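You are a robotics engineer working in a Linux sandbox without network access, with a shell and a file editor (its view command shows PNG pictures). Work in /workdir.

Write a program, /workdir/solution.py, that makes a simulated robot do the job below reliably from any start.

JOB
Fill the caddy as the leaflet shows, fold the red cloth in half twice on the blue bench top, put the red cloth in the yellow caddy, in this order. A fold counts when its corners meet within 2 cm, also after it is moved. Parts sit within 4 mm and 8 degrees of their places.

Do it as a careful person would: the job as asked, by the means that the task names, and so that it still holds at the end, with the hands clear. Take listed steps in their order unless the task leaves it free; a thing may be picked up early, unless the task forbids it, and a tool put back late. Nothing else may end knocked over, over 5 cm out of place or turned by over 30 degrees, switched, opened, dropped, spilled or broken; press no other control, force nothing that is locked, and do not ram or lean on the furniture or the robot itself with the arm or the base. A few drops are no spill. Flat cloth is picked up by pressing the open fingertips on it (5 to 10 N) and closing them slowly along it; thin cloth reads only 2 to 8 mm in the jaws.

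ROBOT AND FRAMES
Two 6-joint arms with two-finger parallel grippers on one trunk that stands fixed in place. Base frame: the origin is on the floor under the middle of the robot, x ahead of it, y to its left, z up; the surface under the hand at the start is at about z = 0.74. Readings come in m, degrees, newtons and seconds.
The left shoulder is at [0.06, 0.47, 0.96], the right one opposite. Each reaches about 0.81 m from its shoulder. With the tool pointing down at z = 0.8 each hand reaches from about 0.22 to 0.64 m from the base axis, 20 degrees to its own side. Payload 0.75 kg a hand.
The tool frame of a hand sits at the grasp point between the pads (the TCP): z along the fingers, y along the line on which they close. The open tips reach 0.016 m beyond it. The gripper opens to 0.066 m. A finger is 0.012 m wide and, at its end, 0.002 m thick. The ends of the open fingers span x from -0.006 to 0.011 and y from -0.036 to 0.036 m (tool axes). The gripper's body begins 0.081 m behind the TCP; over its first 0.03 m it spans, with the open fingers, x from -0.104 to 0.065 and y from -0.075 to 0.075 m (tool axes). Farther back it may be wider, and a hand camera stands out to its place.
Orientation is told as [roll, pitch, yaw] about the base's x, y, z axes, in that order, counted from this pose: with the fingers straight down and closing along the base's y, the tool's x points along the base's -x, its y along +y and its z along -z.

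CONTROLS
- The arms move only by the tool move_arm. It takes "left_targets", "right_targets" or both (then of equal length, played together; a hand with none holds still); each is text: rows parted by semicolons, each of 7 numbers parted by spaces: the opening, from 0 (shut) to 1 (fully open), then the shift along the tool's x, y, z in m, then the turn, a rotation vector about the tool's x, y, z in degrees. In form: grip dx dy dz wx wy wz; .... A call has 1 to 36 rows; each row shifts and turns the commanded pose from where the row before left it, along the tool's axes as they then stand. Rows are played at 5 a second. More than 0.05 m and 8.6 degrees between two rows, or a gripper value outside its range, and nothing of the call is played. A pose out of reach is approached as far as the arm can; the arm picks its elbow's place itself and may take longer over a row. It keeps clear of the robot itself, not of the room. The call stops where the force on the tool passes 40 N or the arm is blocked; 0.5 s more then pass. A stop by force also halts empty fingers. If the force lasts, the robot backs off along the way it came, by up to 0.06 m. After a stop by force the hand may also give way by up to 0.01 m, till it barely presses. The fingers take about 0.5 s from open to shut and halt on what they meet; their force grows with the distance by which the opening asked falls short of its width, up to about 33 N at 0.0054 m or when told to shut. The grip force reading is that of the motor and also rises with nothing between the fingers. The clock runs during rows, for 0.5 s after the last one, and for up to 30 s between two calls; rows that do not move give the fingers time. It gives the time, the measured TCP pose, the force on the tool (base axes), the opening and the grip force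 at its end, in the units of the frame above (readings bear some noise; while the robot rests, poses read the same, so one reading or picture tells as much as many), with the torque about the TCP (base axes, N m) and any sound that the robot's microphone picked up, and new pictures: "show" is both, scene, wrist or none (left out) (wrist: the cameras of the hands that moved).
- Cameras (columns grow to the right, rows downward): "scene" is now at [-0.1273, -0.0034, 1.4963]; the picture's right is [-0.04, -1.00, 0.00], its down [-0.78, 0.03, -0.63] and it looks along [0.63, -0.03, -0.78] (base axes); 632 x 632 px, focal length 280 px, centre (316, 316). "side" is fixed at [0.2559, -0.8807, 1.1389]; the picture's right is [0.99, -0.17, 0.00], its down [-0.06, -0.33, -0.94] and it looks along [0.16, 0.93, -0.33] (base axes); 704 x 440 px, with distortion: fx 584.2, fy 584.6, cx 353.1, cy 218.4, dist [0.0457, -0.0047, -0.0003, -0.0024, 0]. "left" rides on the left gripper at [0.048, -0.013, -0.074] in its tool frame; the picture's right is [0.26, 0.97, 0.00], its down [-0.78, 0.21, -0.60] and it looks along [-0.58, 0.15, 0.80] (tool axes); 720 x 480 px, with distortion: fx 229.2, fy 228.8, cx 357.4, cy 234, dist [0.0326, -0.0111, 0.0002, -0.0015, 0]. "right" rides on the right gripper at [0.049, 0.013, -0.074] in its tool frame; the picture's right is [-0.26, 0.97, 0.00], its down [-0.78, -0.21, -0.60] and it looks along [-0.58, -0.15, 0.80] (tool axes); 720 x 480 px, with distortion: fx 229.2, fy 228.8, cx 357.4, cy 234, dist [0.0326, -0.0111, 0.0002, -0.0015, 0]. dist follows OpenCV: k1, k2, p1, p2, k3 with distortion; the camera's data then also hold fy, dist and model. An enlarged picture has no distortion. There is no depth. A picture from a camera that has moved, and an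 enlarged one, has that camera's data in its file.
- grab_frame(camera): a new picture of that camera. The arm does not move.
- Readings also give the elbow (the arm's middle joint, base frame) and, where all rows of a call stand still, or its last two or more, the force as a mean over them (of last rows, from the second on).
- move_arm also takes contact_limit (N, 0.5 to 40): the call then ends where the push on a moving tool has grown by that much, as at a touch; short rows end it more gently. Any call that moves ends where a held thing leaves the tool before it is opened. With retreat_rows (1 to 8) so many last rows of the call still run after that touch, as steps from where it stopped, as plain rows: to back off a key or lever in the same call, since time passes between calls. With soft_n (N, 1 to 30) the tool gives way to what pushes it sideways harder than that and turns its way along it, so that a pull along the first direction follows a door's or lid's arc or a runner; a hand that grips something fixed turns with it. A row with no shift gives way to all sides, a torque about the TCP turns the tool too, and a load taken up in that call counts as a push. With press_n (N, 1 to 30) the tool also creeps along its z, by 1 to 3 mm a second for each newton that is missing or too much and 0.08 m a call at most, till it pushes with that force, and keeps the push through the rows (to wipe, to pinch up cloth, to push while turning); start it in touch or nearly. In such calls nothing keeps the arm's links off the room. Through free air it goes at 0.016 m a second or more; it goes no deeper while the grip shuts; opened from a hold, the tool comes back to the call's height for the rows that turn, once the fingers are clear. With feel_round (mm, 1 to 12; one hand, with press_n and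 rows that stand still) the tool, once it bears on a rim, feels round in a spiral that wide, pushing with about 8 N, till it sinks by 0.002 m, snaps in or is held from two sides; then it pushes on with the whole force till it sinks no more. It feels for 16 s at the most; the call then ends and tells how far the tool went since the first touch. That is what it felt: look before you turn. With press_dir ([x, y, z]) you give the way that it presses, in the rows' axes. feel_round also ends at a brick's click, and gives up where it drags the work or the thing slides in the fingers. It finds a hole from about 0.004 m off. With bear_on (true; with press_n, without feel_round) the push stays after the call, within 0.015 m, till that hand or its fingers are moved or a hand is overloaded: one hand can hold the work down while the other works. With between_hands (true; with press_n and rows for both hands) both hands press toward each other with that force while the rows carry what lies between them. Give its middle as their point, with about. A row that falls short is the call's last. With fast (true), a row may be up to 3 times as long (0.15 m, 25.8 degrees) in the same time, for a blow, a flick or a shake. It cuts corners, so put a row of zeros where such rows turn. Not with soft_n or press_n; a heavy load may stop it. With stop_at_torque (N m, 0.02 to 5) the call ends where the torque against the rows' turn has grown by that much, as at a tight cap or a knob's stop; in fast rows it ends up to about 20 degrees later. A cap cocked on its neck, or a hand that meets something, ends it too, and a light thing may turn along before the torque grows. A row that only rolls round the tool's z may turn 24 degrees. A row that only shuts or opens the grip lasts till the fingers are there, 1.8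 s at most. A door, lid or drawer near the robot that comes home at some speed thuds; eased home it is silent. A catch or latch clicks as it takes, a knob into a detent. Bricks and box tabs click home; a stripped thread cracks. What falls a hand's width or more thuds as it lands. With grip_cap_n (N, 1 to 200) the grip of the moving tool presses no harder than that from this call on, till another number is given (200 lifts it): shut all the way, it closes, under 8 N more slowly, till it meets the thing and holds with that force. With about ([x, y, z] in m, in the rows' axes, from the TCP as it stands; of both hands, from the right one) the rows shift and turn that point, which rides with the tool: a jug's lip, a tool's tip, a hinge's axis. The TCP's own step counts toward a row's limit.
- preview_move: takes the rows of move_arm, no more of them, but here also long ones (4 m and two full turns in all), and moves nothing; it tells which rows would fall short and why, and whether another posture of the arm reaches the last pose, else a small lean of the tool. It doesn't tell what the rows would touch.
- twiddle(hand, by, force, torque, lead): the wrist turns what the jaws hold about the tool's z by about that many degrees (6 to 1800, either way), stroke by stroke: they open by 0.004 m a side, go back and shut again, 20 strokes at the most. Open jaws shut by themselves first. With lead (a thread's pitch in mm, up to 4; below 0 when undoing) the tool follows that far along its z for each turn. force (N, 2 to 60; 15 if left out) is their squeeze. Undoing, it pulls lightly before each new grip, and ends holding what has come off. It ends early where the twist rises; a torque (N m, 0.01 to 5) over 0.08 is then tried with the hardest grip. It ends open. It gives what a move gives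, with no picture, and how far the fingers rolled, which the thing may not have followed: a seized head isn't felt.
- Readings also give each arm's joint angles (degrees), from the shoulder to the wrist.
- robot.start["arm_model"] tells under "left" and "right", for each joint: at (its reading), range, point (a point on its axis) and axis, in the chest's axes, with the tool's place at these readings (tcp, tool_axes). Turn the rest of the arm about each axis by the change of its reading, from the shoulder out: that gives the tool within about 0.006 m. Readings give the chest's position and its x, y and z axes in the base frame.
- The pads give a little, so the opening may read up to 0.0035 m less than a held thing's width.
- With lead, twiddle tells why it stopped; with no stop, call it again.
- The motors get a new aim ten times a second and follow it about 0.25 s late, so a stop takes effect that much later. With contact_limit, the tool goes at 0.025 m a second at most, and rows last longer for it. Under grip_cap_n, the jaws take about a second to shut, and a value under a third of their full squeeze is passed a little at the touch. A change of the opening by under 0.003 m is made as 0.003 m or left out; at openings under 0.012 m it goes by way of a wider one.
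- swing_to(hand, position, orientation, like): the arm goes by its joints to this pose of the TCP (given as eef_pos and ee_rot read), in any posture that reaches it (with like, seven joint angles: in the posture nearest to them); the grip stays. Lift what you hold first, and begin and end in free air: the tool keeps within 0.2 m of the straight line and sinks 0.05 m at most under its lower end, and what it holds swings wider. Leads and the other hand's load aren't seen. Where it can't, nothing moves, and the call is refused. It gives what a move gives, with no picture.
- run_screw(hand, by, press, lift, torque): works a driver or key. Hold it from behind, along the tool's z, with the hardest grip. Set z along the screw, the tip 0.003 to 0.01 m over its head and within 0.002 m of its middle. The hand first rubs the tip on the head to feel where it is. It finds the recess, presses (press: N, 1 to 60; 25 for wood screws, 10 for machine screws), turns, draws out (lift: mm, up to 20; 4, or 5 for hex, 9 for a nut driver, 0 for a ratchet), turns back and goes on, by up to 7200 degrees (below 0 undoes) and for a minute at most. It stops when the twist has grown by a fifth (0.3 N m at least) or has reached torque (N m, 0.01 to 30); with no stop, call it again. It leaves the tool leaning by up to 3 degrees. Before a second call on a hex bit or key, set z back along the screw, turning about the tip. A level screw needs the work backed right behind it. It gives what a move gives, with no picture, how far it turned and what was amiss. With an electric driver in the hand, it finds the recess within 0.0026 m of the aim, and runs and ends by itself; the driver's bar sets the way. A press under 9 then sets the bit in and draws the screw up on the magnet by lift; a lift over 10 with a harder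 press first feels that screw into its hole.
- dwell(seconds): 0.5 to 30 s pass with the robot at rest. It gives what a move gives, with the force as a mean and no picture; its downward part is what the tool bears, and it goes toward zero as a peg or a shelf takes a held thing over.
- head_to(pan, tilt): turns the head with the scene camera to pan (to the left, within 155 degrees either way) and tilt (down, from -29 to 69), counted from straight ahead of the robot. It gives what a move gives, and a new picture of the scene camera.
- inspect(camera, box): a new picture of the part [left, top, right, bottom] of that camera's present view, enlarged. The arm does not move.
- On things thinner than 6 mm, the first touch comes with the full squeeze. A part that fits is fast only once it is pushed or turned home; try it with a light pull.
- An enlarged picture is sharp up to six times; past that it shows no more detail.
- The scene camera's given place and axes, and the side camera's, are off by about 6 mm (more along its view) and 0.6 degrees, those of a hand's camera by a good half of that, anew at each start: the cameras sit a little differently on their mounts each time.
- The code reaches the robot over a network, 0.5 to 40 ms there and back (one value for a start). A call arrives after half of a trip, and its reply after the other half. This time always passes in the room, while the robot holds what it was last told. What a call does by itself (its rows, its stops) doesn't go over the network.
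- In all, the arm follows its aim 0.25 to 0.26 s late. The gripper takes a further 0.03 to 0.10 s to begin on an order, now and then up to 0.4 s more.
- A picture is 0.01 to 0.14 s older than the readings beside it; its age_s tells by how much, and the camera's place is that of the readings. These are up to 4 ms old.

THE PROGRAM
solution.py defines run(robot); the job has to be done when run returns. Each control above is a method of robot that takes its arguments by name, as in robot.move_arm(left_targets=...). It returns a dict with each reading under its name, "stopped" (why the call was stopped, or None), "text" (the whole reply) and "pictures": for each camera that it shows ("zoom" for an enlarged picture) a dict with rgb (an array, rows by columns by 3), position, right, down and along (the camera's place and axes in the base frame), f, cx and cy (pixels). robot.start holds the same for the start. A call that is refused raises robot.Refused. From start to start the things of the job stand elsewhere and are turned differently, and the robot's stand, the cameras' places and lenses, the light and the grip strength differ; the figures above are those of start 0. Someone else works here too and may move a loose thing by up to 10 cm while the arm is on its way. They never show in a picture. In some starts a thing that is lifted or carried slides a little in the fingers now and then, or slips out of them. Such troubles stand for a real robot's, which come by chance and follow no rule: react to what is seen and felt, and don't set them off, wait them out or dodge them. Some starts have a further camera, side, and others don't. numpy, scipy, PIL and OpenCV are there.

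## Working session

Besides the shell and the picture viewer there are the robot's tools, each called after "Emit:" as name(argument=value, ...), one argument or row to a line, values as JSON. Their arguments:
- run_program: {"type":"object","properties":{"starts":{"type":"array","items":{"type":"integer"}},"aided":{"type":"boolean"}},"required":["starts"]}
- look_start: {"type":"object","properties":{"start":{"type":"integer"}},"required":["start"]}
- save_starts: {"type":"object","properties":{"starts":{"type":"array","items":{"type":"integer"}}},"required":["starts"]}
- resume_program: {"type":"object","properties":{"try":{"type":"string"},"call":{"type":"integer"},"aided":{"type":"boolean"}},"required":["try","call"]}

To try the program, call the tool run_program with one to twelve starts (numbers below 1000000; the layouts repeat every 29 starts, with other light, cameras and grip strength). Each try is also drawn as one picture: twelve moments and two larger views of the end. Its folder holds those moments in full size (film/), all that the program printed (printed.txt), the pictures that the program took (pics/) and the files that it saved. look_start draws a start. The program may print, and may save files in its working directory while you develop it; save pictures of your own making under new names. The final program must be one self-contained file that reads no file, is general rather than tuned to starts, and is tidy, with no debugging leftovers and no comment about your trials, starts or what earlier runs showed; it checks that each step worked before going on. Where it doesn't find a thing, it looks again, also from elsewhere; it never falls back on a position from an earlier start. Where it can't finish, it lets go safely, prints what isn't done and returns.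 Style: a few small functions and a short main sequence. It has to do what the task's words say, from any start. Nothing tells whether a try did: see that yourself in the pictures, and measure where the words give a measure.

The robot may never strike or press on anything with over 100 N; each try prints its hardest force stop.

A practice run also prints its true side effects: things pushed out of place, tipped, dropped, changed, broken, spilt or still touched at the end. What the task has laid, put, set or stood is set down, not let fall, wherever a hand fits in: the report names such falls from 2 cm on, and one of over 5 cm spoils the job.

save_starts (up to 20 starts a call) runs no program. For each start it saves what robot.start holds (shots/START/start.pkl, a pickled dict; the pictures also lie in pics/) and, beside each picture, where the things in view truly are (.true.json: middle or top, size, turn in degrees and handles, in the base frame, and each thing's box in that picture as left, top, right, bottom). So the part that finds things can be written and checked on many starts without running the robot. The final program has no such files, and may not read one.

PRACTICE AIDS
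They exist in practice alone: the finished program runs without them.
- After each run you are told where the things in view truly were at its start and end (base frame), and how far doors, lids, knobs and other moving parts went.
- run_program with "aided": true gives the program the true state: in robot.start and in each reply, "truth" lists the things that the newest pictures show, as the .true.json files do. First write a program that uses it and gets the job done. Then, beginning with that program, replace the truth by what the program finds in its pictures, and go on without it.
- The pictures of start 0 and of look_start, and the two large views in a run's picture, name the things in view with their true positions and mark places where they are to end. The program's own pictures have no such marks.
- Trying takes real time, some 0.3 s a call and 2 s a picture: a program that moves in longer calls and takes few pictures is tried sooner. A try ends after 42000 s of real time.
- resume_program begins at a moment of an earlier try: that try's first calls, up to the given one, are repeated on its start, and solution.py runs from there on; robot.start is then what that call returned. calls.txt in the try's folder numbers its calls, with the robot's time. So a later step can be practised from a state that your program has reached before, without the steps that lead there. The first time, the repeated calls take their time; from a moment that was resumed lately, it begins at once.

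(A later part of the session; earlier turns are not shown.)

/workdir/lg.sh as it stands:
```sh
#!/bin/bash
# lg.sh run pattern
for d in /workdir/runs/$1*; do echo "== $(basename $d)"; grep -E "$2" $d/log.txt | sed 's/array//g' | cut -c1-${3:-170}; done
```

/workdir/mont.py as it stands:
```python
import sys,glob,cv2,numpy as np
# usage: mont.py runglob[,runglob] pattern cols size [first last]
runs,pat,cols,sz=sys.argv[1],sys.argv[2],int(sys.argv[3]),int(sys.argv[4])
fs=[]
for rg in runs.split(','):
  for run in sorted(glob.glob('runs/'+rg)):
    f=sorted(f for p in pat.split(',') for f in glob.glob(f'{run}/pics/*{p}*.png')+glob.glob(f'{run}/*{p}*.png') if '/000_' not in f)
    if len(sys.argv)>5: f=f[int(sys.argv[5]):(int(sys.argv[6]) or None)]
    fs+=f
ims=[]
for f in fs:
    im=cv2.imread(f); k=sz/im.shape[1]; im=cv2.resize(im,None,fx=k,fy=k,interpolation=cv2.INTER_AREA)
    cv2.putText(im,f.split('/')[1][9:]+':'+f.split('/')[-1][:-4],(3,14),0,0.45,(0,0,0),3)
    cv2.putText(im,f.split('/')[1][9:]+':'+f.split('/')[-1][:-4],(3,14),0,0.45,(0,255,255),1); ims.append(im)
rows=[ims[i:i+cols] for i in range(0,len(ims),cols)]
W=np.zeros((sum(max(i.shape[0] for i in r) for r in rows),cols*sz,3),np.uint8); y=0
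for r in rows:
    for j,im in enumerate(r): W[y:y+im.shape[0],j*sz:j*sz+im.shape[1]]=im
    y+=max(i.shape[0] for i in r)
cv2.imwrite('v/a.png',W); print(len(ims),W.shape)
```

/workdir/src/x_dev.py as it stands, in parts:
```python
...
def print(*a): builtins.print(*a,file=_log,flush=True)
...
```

Emit:
run_program(
  starts=[21,12,19,6,16,22],
  aided=true,
)

```text
start 21: the program ran to its end; ended at 150 s after 112 calls; force stops 0; side effects: none; picture: runs/024_start21/film.png
truly, at the start (base frame, m): red capped bottle middle [0.276, -0.443, 0.782], turned 178.0 degrees; green capped bottle middle [0.284, -0.244, 0.782], turned 101.0 degrees; blue capped bottle middle [0.326, -0.587, 0.782], turned 141.0 degrees; purple capped bottle middle [0.334, -0.172, 0.782], turned 89.0 degrees; small spirit bottle middle [0.439, -0.173, 0.785], turned -179.0 degrees; thermometer case middle [0.614, -0.236, 0.807], turned -87.0 degrees; black labelling marker middle [0.612, -0.188, 0.807], turned -87.0 degrees; red cloth middle [0.377, 0.079, 0.741], its own corners [[0.209, 0.266, 0.741], [0.237, -0.115, 0.742], [0.536, -0.102, 0.741], [0.508, 0.278, 0.741]], 100% lying open; blue bench top top [0.56, -0.045, 0.74], turned -90.0 degrees; yellow caddy top [0.447, -0.434, 0.745], turned 91.0 degrees; yellow caddy middle [0.447, -0.406, 0.757], turned 91.0 degrees; pen stand middle [0.613, -0.212, 0.755], turned -87.0 degrees
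truly, at the end (base frame, m): red capped bottle middle [0.276, -0.443, 0.782], turned 178.0 degrees; green capped bottle middle [0.284, -0.244, 0.782], turned 101.0 degrees; blue capped bottle middle [0.326, -0.587, 0.782], turned 141.0 degrees; purple capped bottle middle [0.334, -0.172, 0.782], turned 89.0 degrees; small spirit bottle middle [0.439, -0.173, 0.785], turned -179.0 degrees; thermometer case middle [0.614, -0.236, 0.807], turned -87.0 degrees; black labelling marker middle [0.612, -0.188, 0.807], turned -87.0 degrees; red cloth middle [0.408, 0.05, 0.757], its own corners [[0.418, 0.152, 0.742], [0.4, -0.013, 0.747], [0.374, -0.04, 0.764], [0.423, 0.016, 0.741]], 28% lying open; blue bench top top [0.56, -0.045, 0.74], turned -90.0 degrees; yellow caddy top [0.447, -0.434, 0.745], turned 91.0 degrees; yellow caddy middle [0.447, -0.406, 0.757], turned 91.0 degrees

start 12: the program ran to its end; ended at 163 s after 121 calls; force stops 0; side effects: none; picture: runs/024_start12/film.png
truly, at the start (base frame, m): red capped bottle middle [0.269, -0.446, 0.782], turned -63.0 degrees; green capped bottle middle [0.274, -0.356, 0.782], turned -107.0 degrees; blue capped bottle middle [0.263, -0.554, 0.782], turned -49.0 degrees; purple capped bottle middle [0.42, -0.227, 0.782], turned 9.0 degrees; small spirit bottle middle [0.35, -0.222, 0.785], turned 122.0 degrees; thermometer case middle [0.643, -0.229, 0.807], turned -94.0 degrees; black labelling marker middle [0.646, -0.181, 0.807], turned -94.0 degrees; red cloth middle [0.415, 0.072, 0.741], its own corners [[0.259, 0.269, 0.741], [0.263, -0.113, 0.742], [0.562, -0.119, 0.741], [0.558, 0.263, 0.741]], 100% lying open; blue bench top top [0.56, -0.095, 0.74], turned -90.0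 degrees; yellow caddy top [0.467, -0.477, 0.745], turned 75.0 degrees; yellow caddy middle [0.474, -0.45, 0.757], turned 75.0 degrees; leaflet middle [0.682, 0.089, 0.873], turned -89.0 degrees; pen stand middle [0.645, -0.205, 0.755], turned -94.0 degrees
truly, at the end (base frame, m): red capped bottle middle [0.269, -0.446, 0.782], turned -63.0 degrees; green capped bottle middle [0.274, -0.356, 0.782], turned -107.0 degrees; blue capped bottle middle [0.263, -0.554, 0.782], turned -49.0 degrees; purple capped bottle middle [0.42, -0.227, 0.782], turned 9.0 degrees; small spirit bottle middle [0.35, -0.222, 0.785], turned 122.0 degrees; thermometer case middle [0.643, -0.229, 0.807], turned -94.0 degrees; black labelling marker middle [0.646, -0.181, 0.807], turned -94.0 degrees; red cloth middle [0.415, 0.041, 0.757], its own corners [[0.509, -0.003, 0.741], [0.39, 0.0, 0.741], [0.462, -0.021, 0.763], [0.472, -0.055, 0.745]], 28% lying open; blue bench top top [0.56, -0.095, 0.74], turned -90.0 degrees; yellow caddy top [0.467, -0.477, 0.745], turned 75.0 degrees; yellow caddy middle [0.474, -0.45, 0.757], turned 75.0 degrees

start 19: the program ran to its end; ended at 161 s after 113 calls; force stops 0; side effects: none; picture: runs/024_start19/film.png
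truly, at the start (base frame, m): red capped bottle middle [0.289, -0.35, 0.782], turned 92.0 degrees; green capped bottle middle [0.371, -0.133, 0.782], turned 115.0 degrees; blue capped bottle middle [0.24, -0.276, 0.782], turned -91.0 degrees; purple capped bottle middle [0.265, -0.432, 0.782], turned -9.0 degrees; small spirit bottle middle [0.232, -0.227, 0.785], turned -100.0 degrees; thermometer case middle [0.604, -0.099, 0.807], turned -100.0 degrees; black labelling marker middle [0.612, -0.052, 0.807], turned -100.0 degrees; red cloth middle [0.418, 0.088, 0.741], its own corners [[0.254, 0.279, 0.741], [0.274, -0.103, 0.742], [0.573, -0.097, 0.741], [0.553, 0.285, 0.741]], 100% lying open; blue bench top top [0.56, 0.005, 0.74], turned -90.0 degrees; yellow caddy top [0.509, -0.32, 0.745], turned -172.0 degrees; yellow caddy middle [0.481, -0.324, 0.757], turned -172.0 degrees; pen stand middle [0.608, -0.076, 0.755], turned -100.0 degrees; leaflet middle [0.769, 0.062, 0.873], turned -94.0 degrees
truly, at the end (base frame, m): red capped bottle middle [0.289, -0.35, 0.782], turned 92.0 degrees; green capped bottle middle [0.37, -0.141, 0.782], turned 115.0 degrees; blue capped bottle middle [0.24, -0.276, 0.782], turned -91.0 degrees; purple capped bottle middle [0.265, -0.432, 0.782], turned -9.0 degrees; small spirit bottle middle [0.232, -0.227, 0.785], turned -100.0 degrees; thermometer case middle [0.604, -0.099, 0.807], turned -100.0 degrees; black labelling marker middle [0.612, -0.052, 0.807], turned -100.0 degrees; red cloth middle [0.396, 0.081, 0.754], its own corners [[0.479, 0.08, 0.743], [0.43, 0.04, 0.741], [0.442, 0.03, 0.741], [0.483, 0.009, 0.741]], 26% lying open; blue bench top top [0.56, 0.005, 0.74], turned -90.0 degrees; yellow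 caddy top [0.509, -0.32, 0.745], turned -172.0 degrees

start 6: the program ran to its end; ended at 101 s after 79 calls; force stops 0; side effects: none; picture: runs/024_start6/film.png
truly, at the start (base frame, m): red capped bottle middle [0.347, -0.332, 0.782], turned 48.0 degrees; green capped bottle middle [0.399, -0.254, 0.782], turned -22.0 degrees; blue capped bottle middle [0.354, -0.482, 0.782], turned -89.0 degrees; purple capped bottle middle [0.318, -0.593, 0.782], turned -29.0 degrees; small spirit bottle middle [0.311, -0.209, 0.785], turned -120.0 degrees; thermometer case middle [0.661, -0.174, 0.807], turned -106.0 degrees; black labelling marker middle [0.674, -0.128, 0.807], turned -106.0 degrees; red cloth middle [0.455, 0.02, 0.741], its own corners [[0.285, 0.205, 0.741], [0.318, -0.176, 0.742], [0.616, -0.159, 0.741], [0.583, 0.221, 0.741]], 100% lying open; blue bench top top [0.61, -0.095, 0.74], turned -90.0 degrees; yellow caddy top [0.574, -0.518, 0.745], turned 119.0 degrees; yellow caddy middle [0.56, -0.494, 0.757], turned 119.0 degrees; pen stand middle [0.667, -0.151, 0.755], turned -106.0 degrees
truly, at the end (base frame, m): red capped bottle middle [0.347, -0.332, 0.782], turned 48.0 degrees; green capped bottle middle [0.399, -0.254, 0.782], turned -22.0 degrees; blue capped bottle middle [0.354, -0.482, 0.782], turned -89.0 degrees; purple capped bottle middle [0.318, -0.593, 0.782], turned -29.0 degrees; small spirit bottle middle [0.311, -0.209, 0.785], turned -120.0 degrees; thermometer case middle [0.661, -0.174, 0.807], turned -106.0 degrees; black labelling marker middle [0.674, -0.128, 0.807], turned -106.0 degrees; red cloth middle [0.4, 0.178, 0.747], its own corners [[0.34, 0.294, 0.743], [0.322, 0.262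, 0.741], [0.275, 0.151, 0.741], [0.35, 0.288, 0.741]], 35% lying open; blue bench top top [0.61, -0.095, 0.74], turned -90.0 degrees; yellow caddy top [0.574, -0.518, 0.745], turned 119.0 degrees

start 16: the program ran to its end; ended at 112 s after 87 calls; force stops 0; side effects: tap cloth is still touched; picture: runs/024_start16/film.png
truly, at the start (base frame, m): red capped bottle middle [0.245, -0.377, 0.782], turned -179.0 degrees; green capped bottle middle [0.29, -0.186, 0.782], turned -55.0 degrees; blue capped bottle middle [0.268, -0.467, 0.782], turned 67.0 degrees; purple capped bottle middle [0.285, -0.256, 0.782], turned -70.0 degrees; small spirit bottle middle [0.296, -0.33, 0.785], turned 51.0 degrees; thermometer case middle [0.594, -0.124, 0.807], turned -88.0 degrees; black labelling marker middle [0.593, -0.076, 0.807], turned -88.0 degrees; red cloth middle [0.383, 0.118, 0.741], its own corners [[0.239, 0.324, 0.741], [0.221, -0.058, 0.742], [0.518, -0.081, 0.741], [0.537, 0.3, 0.741]], 100% lying open; blue bench top top [0.56, 0.005, 0.74], turned -90.0 degrees; yellow caddy top [0.521, -0.32, 0.745], turned -121.0 degrees; yellow caddy middle [0.507, -0.344, 0.757], turned -121.0 degrees; pen stand middle [0.593, -0.1, 0.755], turned -88.0 degrees; leaflet middle [0.765, 0.106, 0.873], turned -94.0 degrees
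truly, at the end (base frame, m): red capped bottle middle [0.245, -0.377, 0.782], turned -179.0 degrees; green capped bottle middle [0.29, -0.186, 0.782], turned -55.0 degrees; blue capped bottle middle [0.268, -0.467, 0.782], turned 67.0 degrees; purple capped bottle middle [0.285, -0.256, 0.782], turned -70.0 degrees; small spirit bottle middle [0.296, -0.33, 0.785], turned 51.0 degrees; thermometer case middle [0.594, -0.124, 0.807], turned -88.0 degrees; black labelling marker middle [0.593, -0.076, 0.807], turned -88.0 degrees; red cloth middle [0.4, 0.267, 0.87], its own corners [[0.376, 0.236, 0.741], [0.362, 0.305, 0.78], [0.341, 0.231, 0.838], [0.443, 0.251, 0.754]], 14% lying open; blue bench top top [0.56, 0.005, 0.74], turned -90.0 degrees; yellow caddy top [0.521, -0.32, 0.745], turned -121.0 degrees; leaflet middle [0.765, 0.106, 0.873], turned -94.0 degrees; pen stand middle [0.593, -0.1, 0.755], turned -88.0 degrees

start 22: the program ran to its end; ended at 86 s after 71 calls; force stops 0; side effects: none; picture: runs/024_start22/film.png
truly, at the start (base frame, m): red capped bottle middle [0.297, -0.306, 0.782], turned -107.0 degrees; green capped bottle middle [0.274, -0.135, 0.782], turned -90.0 degrees; blue capped bottle middle [0.319, -0.209, 0.782], turned -173.0 degrees; purple capped bottle middle [0.34, -0.522, 0.782], turned 178.0 degrees; small spirit bottle middle [0.29, -0.4, 0.785], turned 161.0 degrees; thermometer case middle [0.663, -0.127, 0.807], turned -81.0 degrees; black labelling marker middle [0.655, -0.08, 0.807], turned -81.0 degrees; red cloth middle [0.388, 0.114, 0.741], its own corners [[0.209, 0.29, 0.741], [0.261, -0.089, 0.742], [0.558, -0.057, 0.741], [0.506, 0.321, 0.741]], 100% lying open; blue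 bench top top [0.56, 0.005, 0.74], turned -90.0 degrees; yellow caddy top [0.554, -0.321, 0.745], turned 172.0 degrees; yellow caddy middle [0.526, -0.317, 0.757], turned 172.0 degrees; pen stand middle [0.659, -0.104, 0.755], turned -81.0 degrees; leaflet middle [0.727, 0.201, 0.873], turned -99.0 degrees
truly, at the end (base frame, m): red capped bottle middle [0.297, -0.306, 0.782], turned -107.0 degrees; green capped bottle middle [0.274, -0.135, 0.782], turned -90.0 degrees; blue capped bottle middle [0.319, -0.209, 0.782], turned -173.0 degrees; purple capped bottle middle [0.34, -0.522, 0.782], turned 178.0 degrees; small spirit bottle middle [0.29, -0.4, 0.785], turned 161.0 degrees; thermometer case middle [0.663, -0.127, 0.807], turned -81.0 degrees; black labelling marker middle [0.655, -0.08, 0.807], turned -81.0 degrees; red cloth middle [0.382, 0.127, 0.75], its own corners [[0.301, 0.246, 0.741], [0.405, 0.189, 0.757], [0.304, 0.008, 0.741], [0.33, 0.264, 0.741]], 36% lying open; blue bench top top [0.56, 0.005, 0.74], turned -90.0 degrees; yellow caddy top [0.554, -0.321, 0.745], turned 172.0 degrees; leaflet middle [0.727, 0.201, 0.873], turned -99.0 degrees; pen stand middle [0.659, -0.104, 0.755], turned -81.0 degrees
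```

```bash
cd /workdir; ./lg.sh 024 'cloth \[|SPREAD|^scoop|^gap|upper|STOP|Trouble|Refused|Error' 150; python3 - <<'E'
import glob
for d in sorted(glob.glob('/workdir/runs/024*')): print(d[-8:],[f.split('/')[-1][:-4] for f in sorted(glob.glob(d+'/pics/*.png'))][17:])
E
```

```text
== 024_start12
 cloth [[267, 272, 1], [271, -110, 2], [570, -117, 1], [566, 265, 1]] 0.743 1.0
1up cloth [[473, 335, 44], [493, -47, 47], [497, -57, 48], [493, 321, 39]] 0.933 0.1
1done cloth [[435, 336, 1], [448, -46, 1], [447, -59, 2], [444, 323, 2]] 0.759 0.54
scoop left [0.368 0.324 0.74 ] [-0.02  1.    0.  ] tilt 5.0
mid cloth [[373, 161, 97], [446, -31, 1], [445, -43, 2], [387, 162, 100]] 0.881 0.31
gap 0.0026
upper corners rel tip [ -2.338 -16.356] [-25.434 -23.434]
laid cloth [[423, 31, 16], [459, -54, 1], [458, -66, 1], [446, 30, 47]] 0.787 0.3
2done cloth [[506, -14, 6], [462, -48, 1], [461, -60, 1], [535, -15, 5]] 0.777 0.34
SPREAD2 87
scoop left [0.41  0.139 0.74 ] [-0.097  0.995  0.   ] tilt 5.0
hang cloth [[495, -70, 91], [473, 1, 39], [474, -12, 34], [503, -17, 43]] 0.982 0.1
gap 0.003
relaid cloth [[529, 16, 2], [459, -18, 1], [477, -51, 1], [500, -47, 3]] 0.775 0.33
SPREAD3 85
scoop right [0.329 0.029 0.74 ] [-0.987 -0.164  0.   ] tilt 5.0
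hang cloth [[515, 3, 2], [424, 15, 33], [496, -23, 40], [480, -54, 4]] 0.923 0.15
gap 0.0022
relaid cloth [[517, -1, 1], [398, 3, 1], [470, -19, 23], [480, -53, 5]] 0.805 0.28
SPREAD3 119
== 024_start16
 cloth [[237, 315, 1], [221, -68, 2], [518, -89, 1], [535, 292, 1]] 0.743 1.0
1up cloth [[280, 360, 56], [282, -20, 43], [292, -32, 46], [283, 317, 55]] 0.93 0.16
1done cloth [[346, 364, 1], [328, -16, 4], [333, -24, 1], [401, 341, 1]] 0.762 0.51
scoop left [ 0.409 -0.023  0.74 ] [-0.023 -1.    -0.   ] tilt 11.0
mid cloth [[314, 268, 1], [391, -51, 140], [358, -100, 52], [377, 264, 1]] 0.928 0.41
gap 0.0024
upper corners rel tip [-16.659 -45.301] [ -31.029 -119.029]
laid cloth [[316, 275, 1], [386, 188, 17], [269, 133, 1], [379, 268, 1]] 0.785 0.32
2done cloth [[316, 275, 1], [387, 181, 13], [267, 134, 1], [379, 268, 1]] 0.783 0.33
SPREAD2 175
scoop right [0.41  0.062 0.74 ] [ 0.063 -0.998 -0.   ] tilt 28.0
hang cloth [[374, 227, 1], [363, 306, 40], [339, 225, 98], [434, 240, 14]] 0.984 0.13
gap 0.0021
    raise Trouble('out of reach')
<run_path>.Trouble: out of reach
== 024_start19
 cloth [[258, 271, 1], [274, -111, 2], [573, -108, 1], [557, 274, 1]] 0.743 1.0
1up cloth [[487, 342, 43], [490, -35, 41], [497, -47, 45], [500, 329, 42]] 0.928 0.1
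1done cloth [[448, 342, 1], [437, -39, 1], [436, -49, 2], [461, 328, 1]] 0.761 0.54
scoop left [0.385 0.334 0.74 ] [0.047 0.999 0.   ] tilt 5.0
mid cloth [[409, 156, 101], [439, -16, 1], [440, -23, 2], [418, 159, 98]] 0.876 0.32
gap 0.0026
upper corners rel tip [-37.02  -44.904] [-18.862 -20.862]
laid cloth [[447, 16, 33], [442, -17, 1], [443, -25, 3], [446, 42, 25]] 0.792 0.27
2done cloth [[456, 0, 16], [442, -17, 1], [444, -25, 2], [455, -45, 16]] 0.79 0.29
SPREAD2 45
scoop right [0.306 0.061 0.74 ] [-1.     0.006 -0.   ] tilt 5.0
hang cloth [[450, 3, 18], [407, -1, 47], [420, -12, 45], [443, -46, 1]] 0.934 0.14
gap 0.0018
relaid cloth [[453, 2, 17], [364, 9, 1], [367, -3, 1], [447, -45, 1]] 0.813 0.25
SPREAD3 99
scoop left [0.401 0.149 0.74 ] [0.095 0.995 0.   ] tilt 5.0
hang cloth [[491, -6, 100], [436, -20, 72], [448, -18, 89], [485, -4, 64]] 0.991 0.11
gap 0.0042
relaid cloth [[481, 70, 3], [432, 30, 1], [444, 20, 1], [484, -1, 1]] 0.797 0.26
SPREAD3 71
== 024_start21
 cloth [[213, 261, 1], [242, -119, 2], [541, -105, 1], [512, 274, 1]] 0.743 1.0
1up cloth [[484, 340, 41], [488, -41, 44], [492, -47, 46], [495, 326, 40]] 0.93 0.1
1done cloth [[441, 337, 1], [439, -44, 1], [440, -54, 2], [454, 321, 1]] 0.76 0.53
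scoop left [0.377 0.327 0.74 ] [0.02 1.   0.  ] tilt 5.0
STOP 77.0 stopped in row 3 (left hand): the held thing left the tool; the commanded pose is now the measured one
mid cloth [[438, 148, 1], [438, -21, 1], [440, -31, 2], [385, 165, 112]] 0.883 0.32
gap 0.0109
upper corners rel tip [-63.218  -9.785] [-126.759  -15.759]
laid cloth [[438, 145, 1], [443, -26, 1], [445, -36, 2], [458, 47, 34]] 0.792 0.29
2done cloth [[438, 145, 1], [443, -26, 1], [445, -36, 2], [460, 40, 27]] 0.783 0.3
SPREAD2 181
scoop right [0.301 0.067 0.74 ] [-0.997  0.082 -0.   ] tilt 5.0
hang cloth [[427, 158, 1], [404, 4, 30], [404, -6, 33], [430, 23, 1]] 0.933 0.15
gap 0.0019
relaid cloth [[426, 159, 1], [413, -2, 10], [416, -10, 16], [431, 24, 1]] 0.783 0.28
SPREAD3 170
scoop left [0.465 0.146 0.74 ] [0.459 0.889 0.   ] tilt 5.0
hang cloth [[368, 11, 206], [399, -25, 28], [377, -47, 5], [431, 6, 2]] 0.981 0.11
gap 0.0032
relaid cloth [[422, 148, 2], [405, -17, 7], [379, -44, 24], [428, 12, 1]] 0.802 0.28
SPREAD3 198
== 024_start22
 cloth [[224, 290, 1], [274, -89, 2], [572, -58, 1], [521, 320, 1]] 0.743 1.0
STOP 49.9 stopped in row 4 (left hand): the held thing left the tool; the commanded pose is now the measured one
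1up cloth [[295, 348, 47], [275, -25, 59], [311, -36, 70], [310, 341, 43]] 0.927 0.17
1done cloth [[346, 362, 4], [336, -17, 1], [383, -32, 1], [351, 345, 1]] 0.767 0.51
scoop left [ 0.418 -0.027  0.74 ] [-0.002 -1.     0.   ] tilt 15.0
mid cloth [[316, 246, 1], [436, -40, 142], [381, -111, 14], [346, 264, 1]] 0.921 0.4
gap 0.0115
upper corners rel tip [ 12.315 -42.793] [ -29.009 -156.009]
STOP 86.2 stopped in row 10 (left hand): the held thing left the tool; the commanded pose is now the measured one
    raise Trouble(reply["stopped"])
<run_path>.Trouble: stopped in row 10 (left hand): the held thing left the tool; the commanded pose is now the measured one
== 024_start6
 cloth [[284, 208, 1], [323, -172, 2], [621, -150, 1], [581, 229, 1]] 0.743 1.0
1up cloth [[282, 360, 46], [290, -20, 45], [292, -30, 48], [291, 342, 43]] 0.933 0.11
1done cloth [[344, 369, 2], [333, -13, 4], [341, -21, 1], [344, 351, 1]] 0.758 0.53
scoop left [ 0.415 -0.02   0.74 ] [-0.006 -1.    -0.   ] tilt 13.0
mid cloth [[337, 297, 3], [365, -47, 127], [353, -85, 23], [347, 291, 1]] 0.914 0.42
gap 0.0017
upper corners rel tip [-45.673 -58.707] [ -29.609 -133.609]
laid cloth [[337, 298, 3], [319, 265, 1], [276, 152, 1], [347, 292, 1]] 0.778 0.34
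2done cloth [[337, 298, 3], [319, 266, 1], [275, 154, 1], [347, 292, 1]] 0.776 0.35
SPREAD2 157
_start12 ['064_zoom', '072_zoom', '076_left', '083_left', '088_zoom', '089_left', '092_left', '093_zoom', '098_zoom', '102_left', '109_left', '114_zoom', '115_left', '121_zoom', '124_right', '131_right', '136_zoom', '137_right', '143_zoom']
_start16 ['056_zoom', '064_zoom', '068_left', '074_left', '079_zoom', '080_left', '083_left', '084_zoom', '089_zoom', '092_right', '098_right', '103_zoom', '104_right']
_start19 ['049_zoom', '057_zoom', '061_left', '067_left', '072_zoom', '073_left', '075_left', '076_zoom', '081_zoom', '085_right', '098_right', '103_zoom', '104_right', '110_zoom', '114_left', '123_left', '128_zoom', '129_left', '135_zoom']
_start21 ['050_zoom', '058_zoom', '061_left', '067_left', '073_zoom', '074_left', '079_left', '080_zoom', '085_zoom', '089_right', '100_right', '105_zoom', '106_right', '113_zoom', '116_left', '122_left', '127_zoom', '128_left', '134_zoom']
_start22 ['059_zoom', '067_zoom', '070_left', '077_left', '082_zoom', '083_left']
4_start6 ['062_zoom', '070_zoom', '073_left', '079_left', '084_zoom', '085_left', '089_left', '090_zoom', '095_zoom']
```

```bash
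cd /workdir; python3 mont.py '024_start12' zoom,left 4 480 -17 -9; cp v/a.png v/b.png; python3 mont.py '024_start19' zoom,left 4 480 -15 -7; python3 -c "
import cv2,numpy as np
a=cv2.imread('v/b.png');b=cv2.imread('v/a.png');cv2.imwrite('v/a.png',np.vstack([a,b]))"
```

```text
8 (960, 1920, 3)
8 (960, 1920, 3)
```

View /workdir/v/a.png

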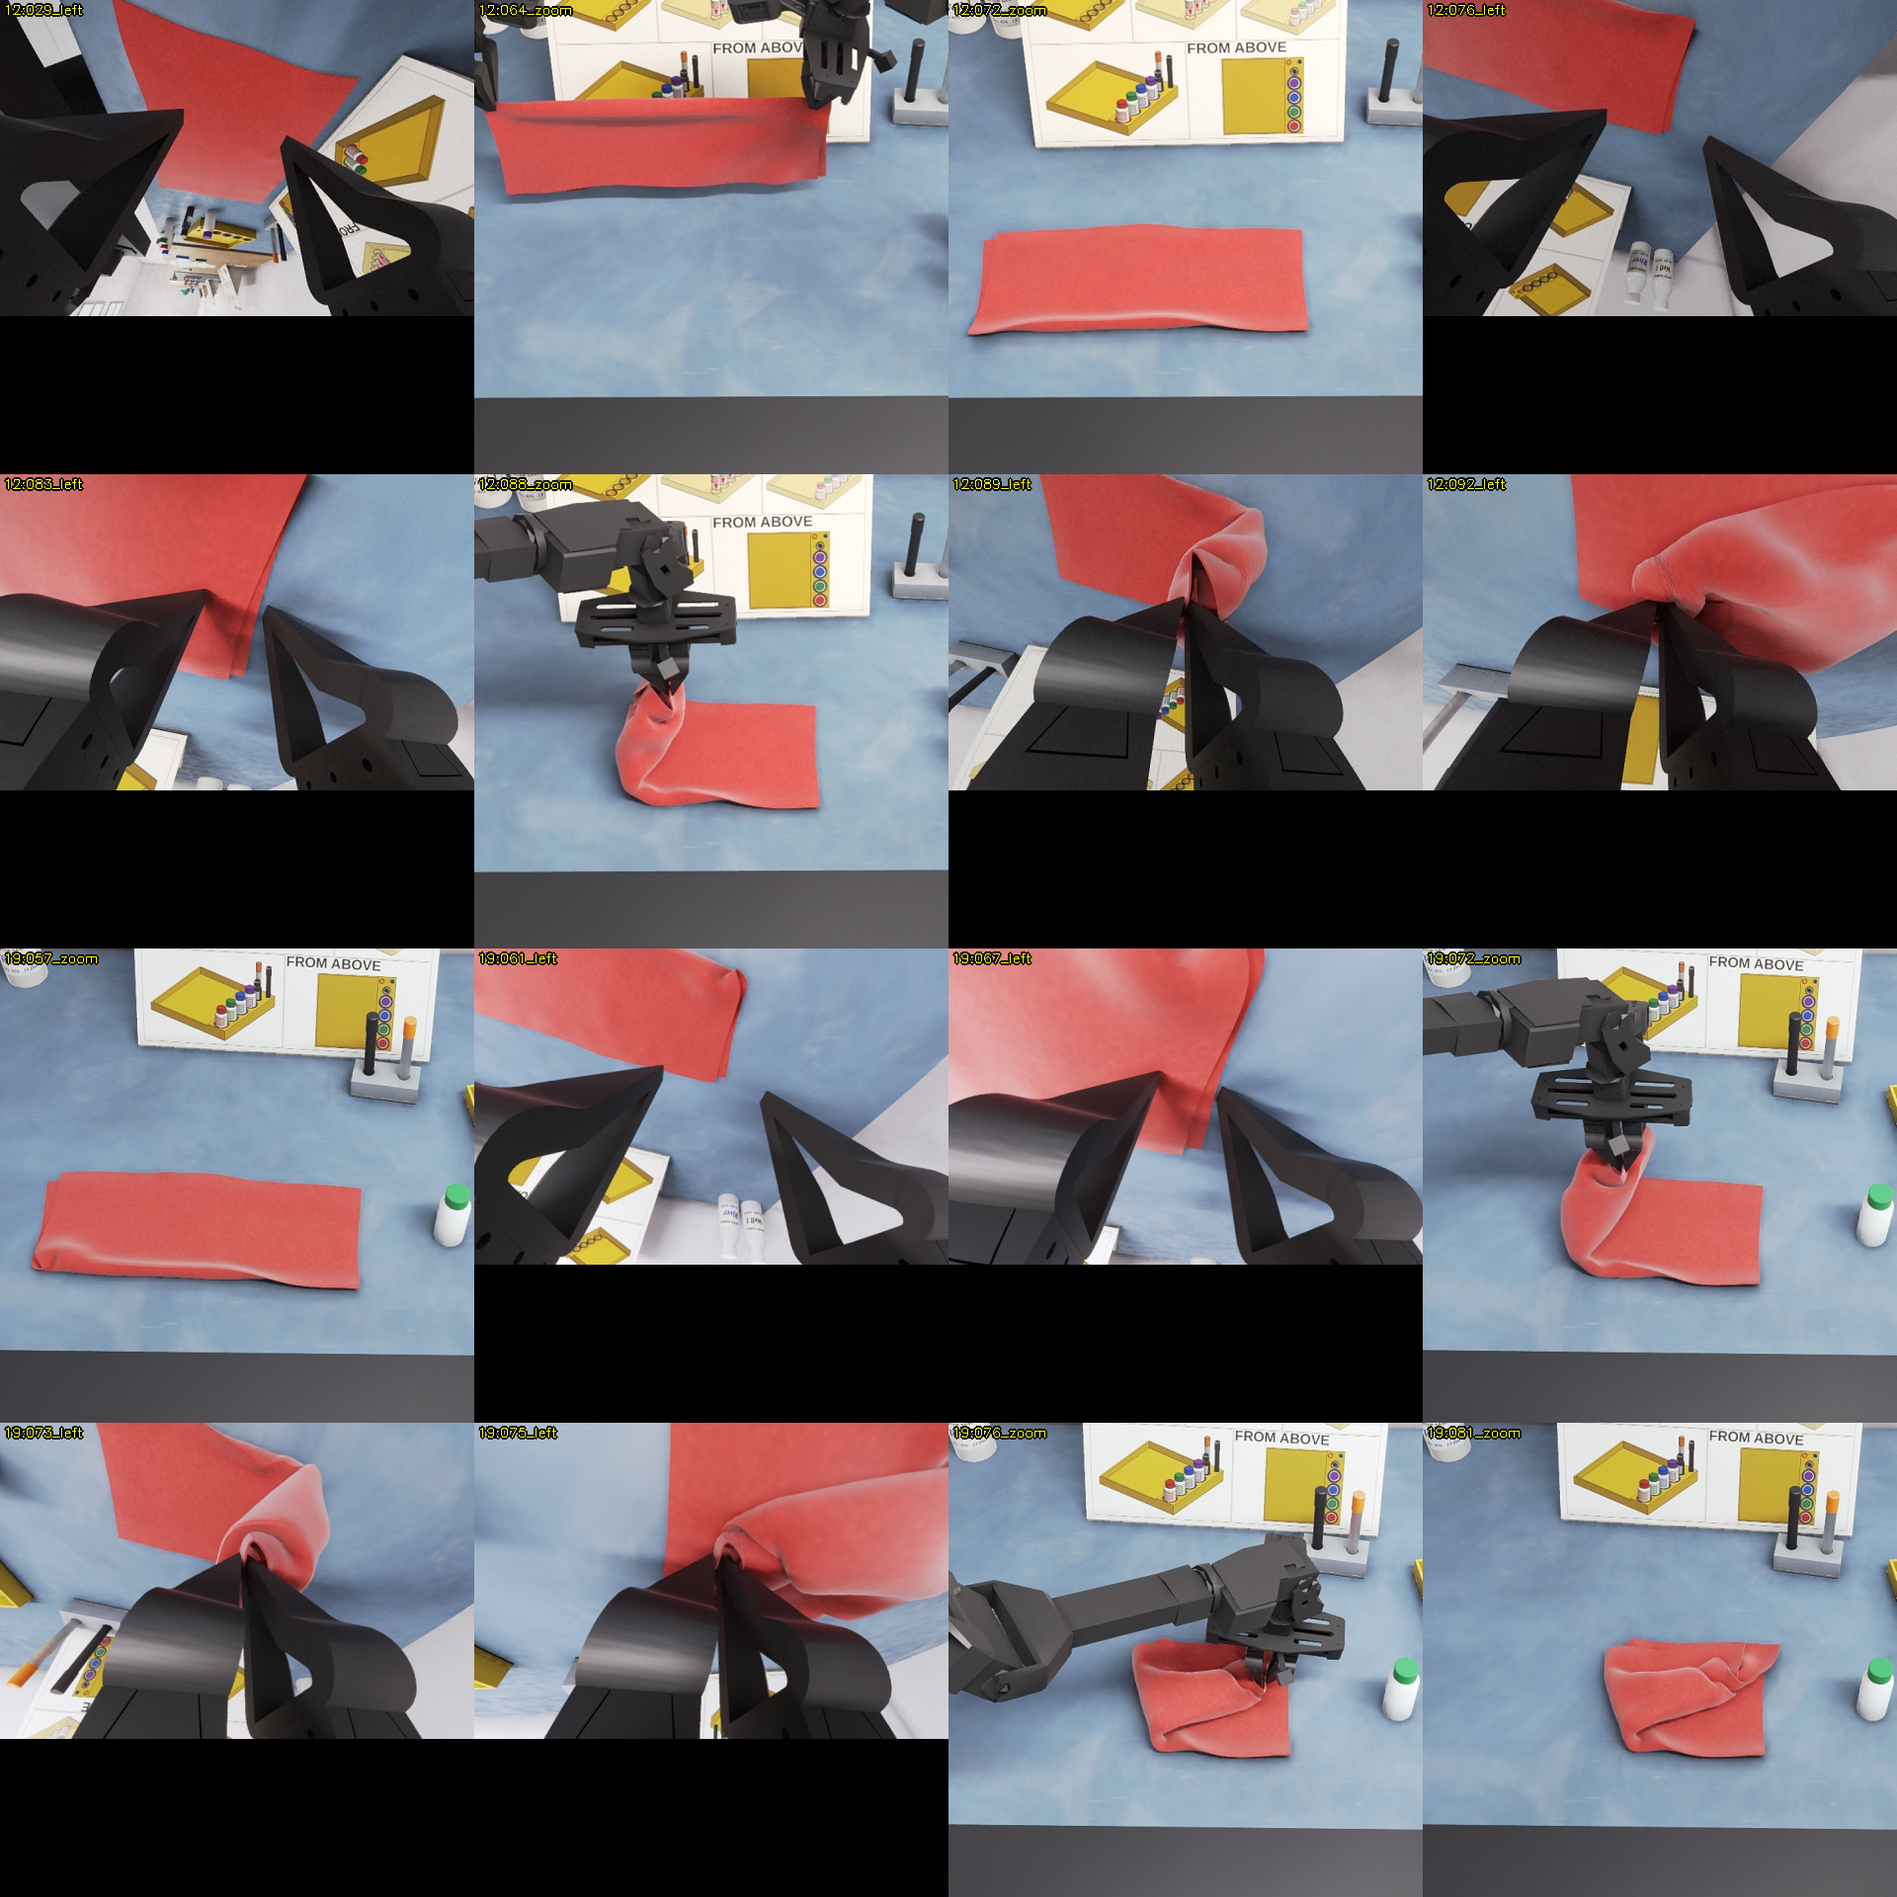

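```bash
cd /workdir; for r in 011_start12 012_start12; do tail -n 22 runs/$r/solution.py | cut -c1-230 | awk '/def run/{p=1} p'; done; ./lg.sh 012 'cloth \[' 120; ./lg.sh 011 'cloth \[' 120 | tail -n +1 | grep -v -E "^(up|down| cloth)" | head -30
```

```text
def run(robot):
    cell,k=begin(robot); L,R=cell.arms
    o=fold1(cell,*{16:(.7,.02,.01),12:(1,.02,.01),19:(.6,.012,.004),22:(.7,.03,.02)}[k])
    c=corners_of(o); Y=unit(c[3]-c[2]); X=np.cross(Y,UP); hx=heading(X)
    if k in (16,12):
        test(cell,L,c[3]-Y*.045-X*.015,hx)
        test(cell,R,c[2]+Y*.018-X*.018,hx+rad(135))
    else:
        test(cell,L,c[3]-Y*.015-X*.015,hx+rad(45))
        test(cell,R,c[2]+Y*.02-X*.02,hx+rad(90))
    see(cell)
def run(robot):
    cell,k=begin(robot); L,R=cell.arms
    o=fold1(cell,.7,.02,.012,x0=.48,x1=.31)
    for a,var in zip((L,R,L),{16:'acf',12:'bdf',19:'eaf',22:'deg'}[k]):
        c=corners_of(o); Y=unit(c[3]-c[2]); X=np.cross(Y,UP); hx=heading(X)
        q,W=(c[3],-Y) if a is L else (c[2],Y); D=unit(W-X)
        if var=='a': test(cell,a,q+W*(.023-.006)-X*.02,hx,.7,tag=var)
        if var=='b': test(cell,a,q+W*(.033-.006)-X*.02,hx,1,tag=var)
        if var=='c': test(cell,a,q+W*.05-X*.02,hx,1,22,tag=var)
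        if var=='d': test(cell,a,q+D*(.033-.004),heading(D)+(np.pi/2 if a is L else -np.pi/2),1,tag=var)
        if var=='e': test(cell,a,q+D*.03,heading(D)+(np.pi if a is L else 0),1,tag=var)
        if var in 'fg':
            m=(c[2]+c[3])/2; near=o[(abs((o-m)@Y)<.01)&((o-m)@X>-.05)]; m=near.mean(0); op=1 if var=='g' else .7
            test(cell,a,m-X*(.033*op-.006),hx-np.pi/2,op,h=.09,tag=var)
        o=see(cell)
== 012_start12
 cloth [[267, 272, 1], [270, -110, 2], [569, -116, 1], [566, 266, 1]] 0.743 1.0
up cloth [[486, 269, 41], [488, -112, 39], [495, -122, 41], [496, 258, 39]] 0.927 0.1
fold1 cloth [[439, 277, 1], [447, -105, 1], [448, -113, 2], [446, 266, 2]] 0.759 0.53
b lifted cloth [[443, 294, 1], [457, -73, 1], [456, -86, 2], [435, 261, 74]] 0.814 0.52
 cloth [[442, 297, 1], [457, -73, 1], [456, -86, 2], [447, 294, 3]] 0.759 0.53
d lifted cloth [[443, 276, 1], [446, -60, 40], [441, -65, 73], [452, 268, 2]] 0.813 0.47
 cloth [[443, 276, 1], [459, -77, 1], [455, -103, 5], [452, 268, 2]] 0.758 0.51
f lifted cloth [[449, 278, 1], [460, -75, 1], [467, -103, 1], [460, 267, 1]] 0.759 0.52
 cloth [[469, 280, 1], [472, -76, 1], [478, -104, 1], [482, 267, 1]] 0.759 0.53
== 012_start16
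 cloth [[238, 314, 1], [221, -68, 2], [518, -89, 1], [536, 292, 1]] 0.743 1.0
up cloth [[489, 296, 42], [459, -85, 37], [466, -97, 39], [493, 282, 39]] 0.927 0.08
fold1 cloth [[440, 304, 1], [432, -78, 1], [434, -88, 2], [447, 293, 2]] 0.759 0.53
a lifted cloth [[444, 324, 1], [440, -52, 1], [442, -64, 2], [443, 295, 66]] 0.806 0.53
 cloth [[444, 325, 1], [440, -52, 1], [442, -64, 2], [450, 314, 2]] 0.758 0.53
c lifted cloth [[454, 295, 1], [434, -75, 1], [427, -27, 18], [470, 268, 1]] 0.796 0.52
 cloth [[454, 295, 1], [434, -79, 1], [445, -41, 8], [470, 268, 1]] 0.774 0.53
f lifted cloth [[463, 295, 1], [439, -82, 1], [474, -65, 1], [503, 188, 1]] 0.846 0.47
 cloth [[465, 295, 1], [439, -82, 1], [474, -64, 1], [502, 186, 1]] 0.773 0.5
== 012_start19
 cloth [[257, 271, 1], [274, -111, 2], [573, -108, 1], [556, 274, 1]] 0.743 1.0
up cloth [[475, 281, 46], [492, -98, 39], [498, -109, 42], [484, 265, 43]] 0.93 0.1
fold1 cloth [[426, 282, 1], [451, -100, 1], [451, -110, 2], [434, 270, 2]] 0.759 0.53
e lifted cloth [[414, 289, 52], [460, -71, 1], [464, -76, 3], [423, 281, 50]] 0.803 0.47
 cloth [[410, 301, 5], [460, -71, 1], [464, -76, 3], [420, 293, 5]] 0.759 0.51
a lifted cloth [[422, 277, 1], [469, -96, 1], [462, -54, 82], [431, 269, 4]] 0.84 0.48
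 cloth [[422, 278, 1], [470, -95, 1], [444, -84, 19], [431, 269, 4]] 0.767 0.51
f lifted cloth [[441, 277, 1], [477, -101, 1], [519, -28, 9], [485, 211, 1]] 0.847 0.47
 cloth [[442, 276, 2], [478, -99, 1], [518, -26, 8], [484, 213, 1]] 0.773 0.51
== 012_start22
 cloth [[222, 291, 1], [274, -89, 2], [571, -57, 1], [520, 321, 1]] 0.743 1.0
up cloth [[462, 314, 53], [512, -55, 62], [522, -62, 68], [482, 303, 54]] 0.949 0.16
fold1 cloth [[407, 316, 1], [463, -59, 1], [465, -68, 2], [421, 305, 1]] 0.758 0.53
d lifted cloth [[394, 295, 42], [461, -36, 1], [461, -47, 2], [407, 284, 43]] 0.806 0.49
 cloth [[397, 321, 1], [461, -35, 1], [461, -47, 2], [416, 315, 1]] 0.762 0.52
== 011_start12
fold1 cloth [[418, 277, 1], [424, -105, 1], [426, -115, 2], [427, 265, 2]] 0.759 0.53
lifted cloth [[419, 310, 1], [437, -63, 1], [439, -76, 2], [418, 237, 77]] 0.834 0.52
lifted cloth [[435, 284, 1], [413, -91, 1], [414, -104, 1], [438, 233, 2]] 0.76 0.53
== 011_start16
fold1 cloth [[422, 307, 1], [408, -75, 1], [410, -85, 2], [430, 294, 2]] 0.758 0.54
lifted cloth [[442, 327, 1], [424, -37, 1], [425, -49, 2], [430, 268, 56]] 0.824 0.51
lifted cloth [[453, 315, 1], [400, -61, 1], [399, -74, 1], [448, 254, 1]] 0.773 0.53
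== 011_start19
fold1 cloth [[407, 280, 1], [431, -99, 1], [431, -110, 2], [416, 269, 2]] 0.759 0.53
lifted cloth [[396, 306, 1], [444, -63, 1], [446, -73, 2], [405, 277, 75]] 0.815 0.51
lifted cloth [[396, 307, 1], [444, -63, 1], [446, -73, 2], [407, 289, 2]] 0.758 0.53
== 011_start22
fold1 cloth [[398, 306, 1], [448, -73, 1], [453, -81, 2], [406, 295, 2]] 0.759 0.53
lifted cloth [[397, 310, 59], [459, -36, 1], [466, -42, 3], [389, 295, 77]] 0.822 0.47
lifted cloth [[368, 328, 1], [459, -37, 1], [466, -42, 3], [376, 318, 2]] 0.772 0.5
```

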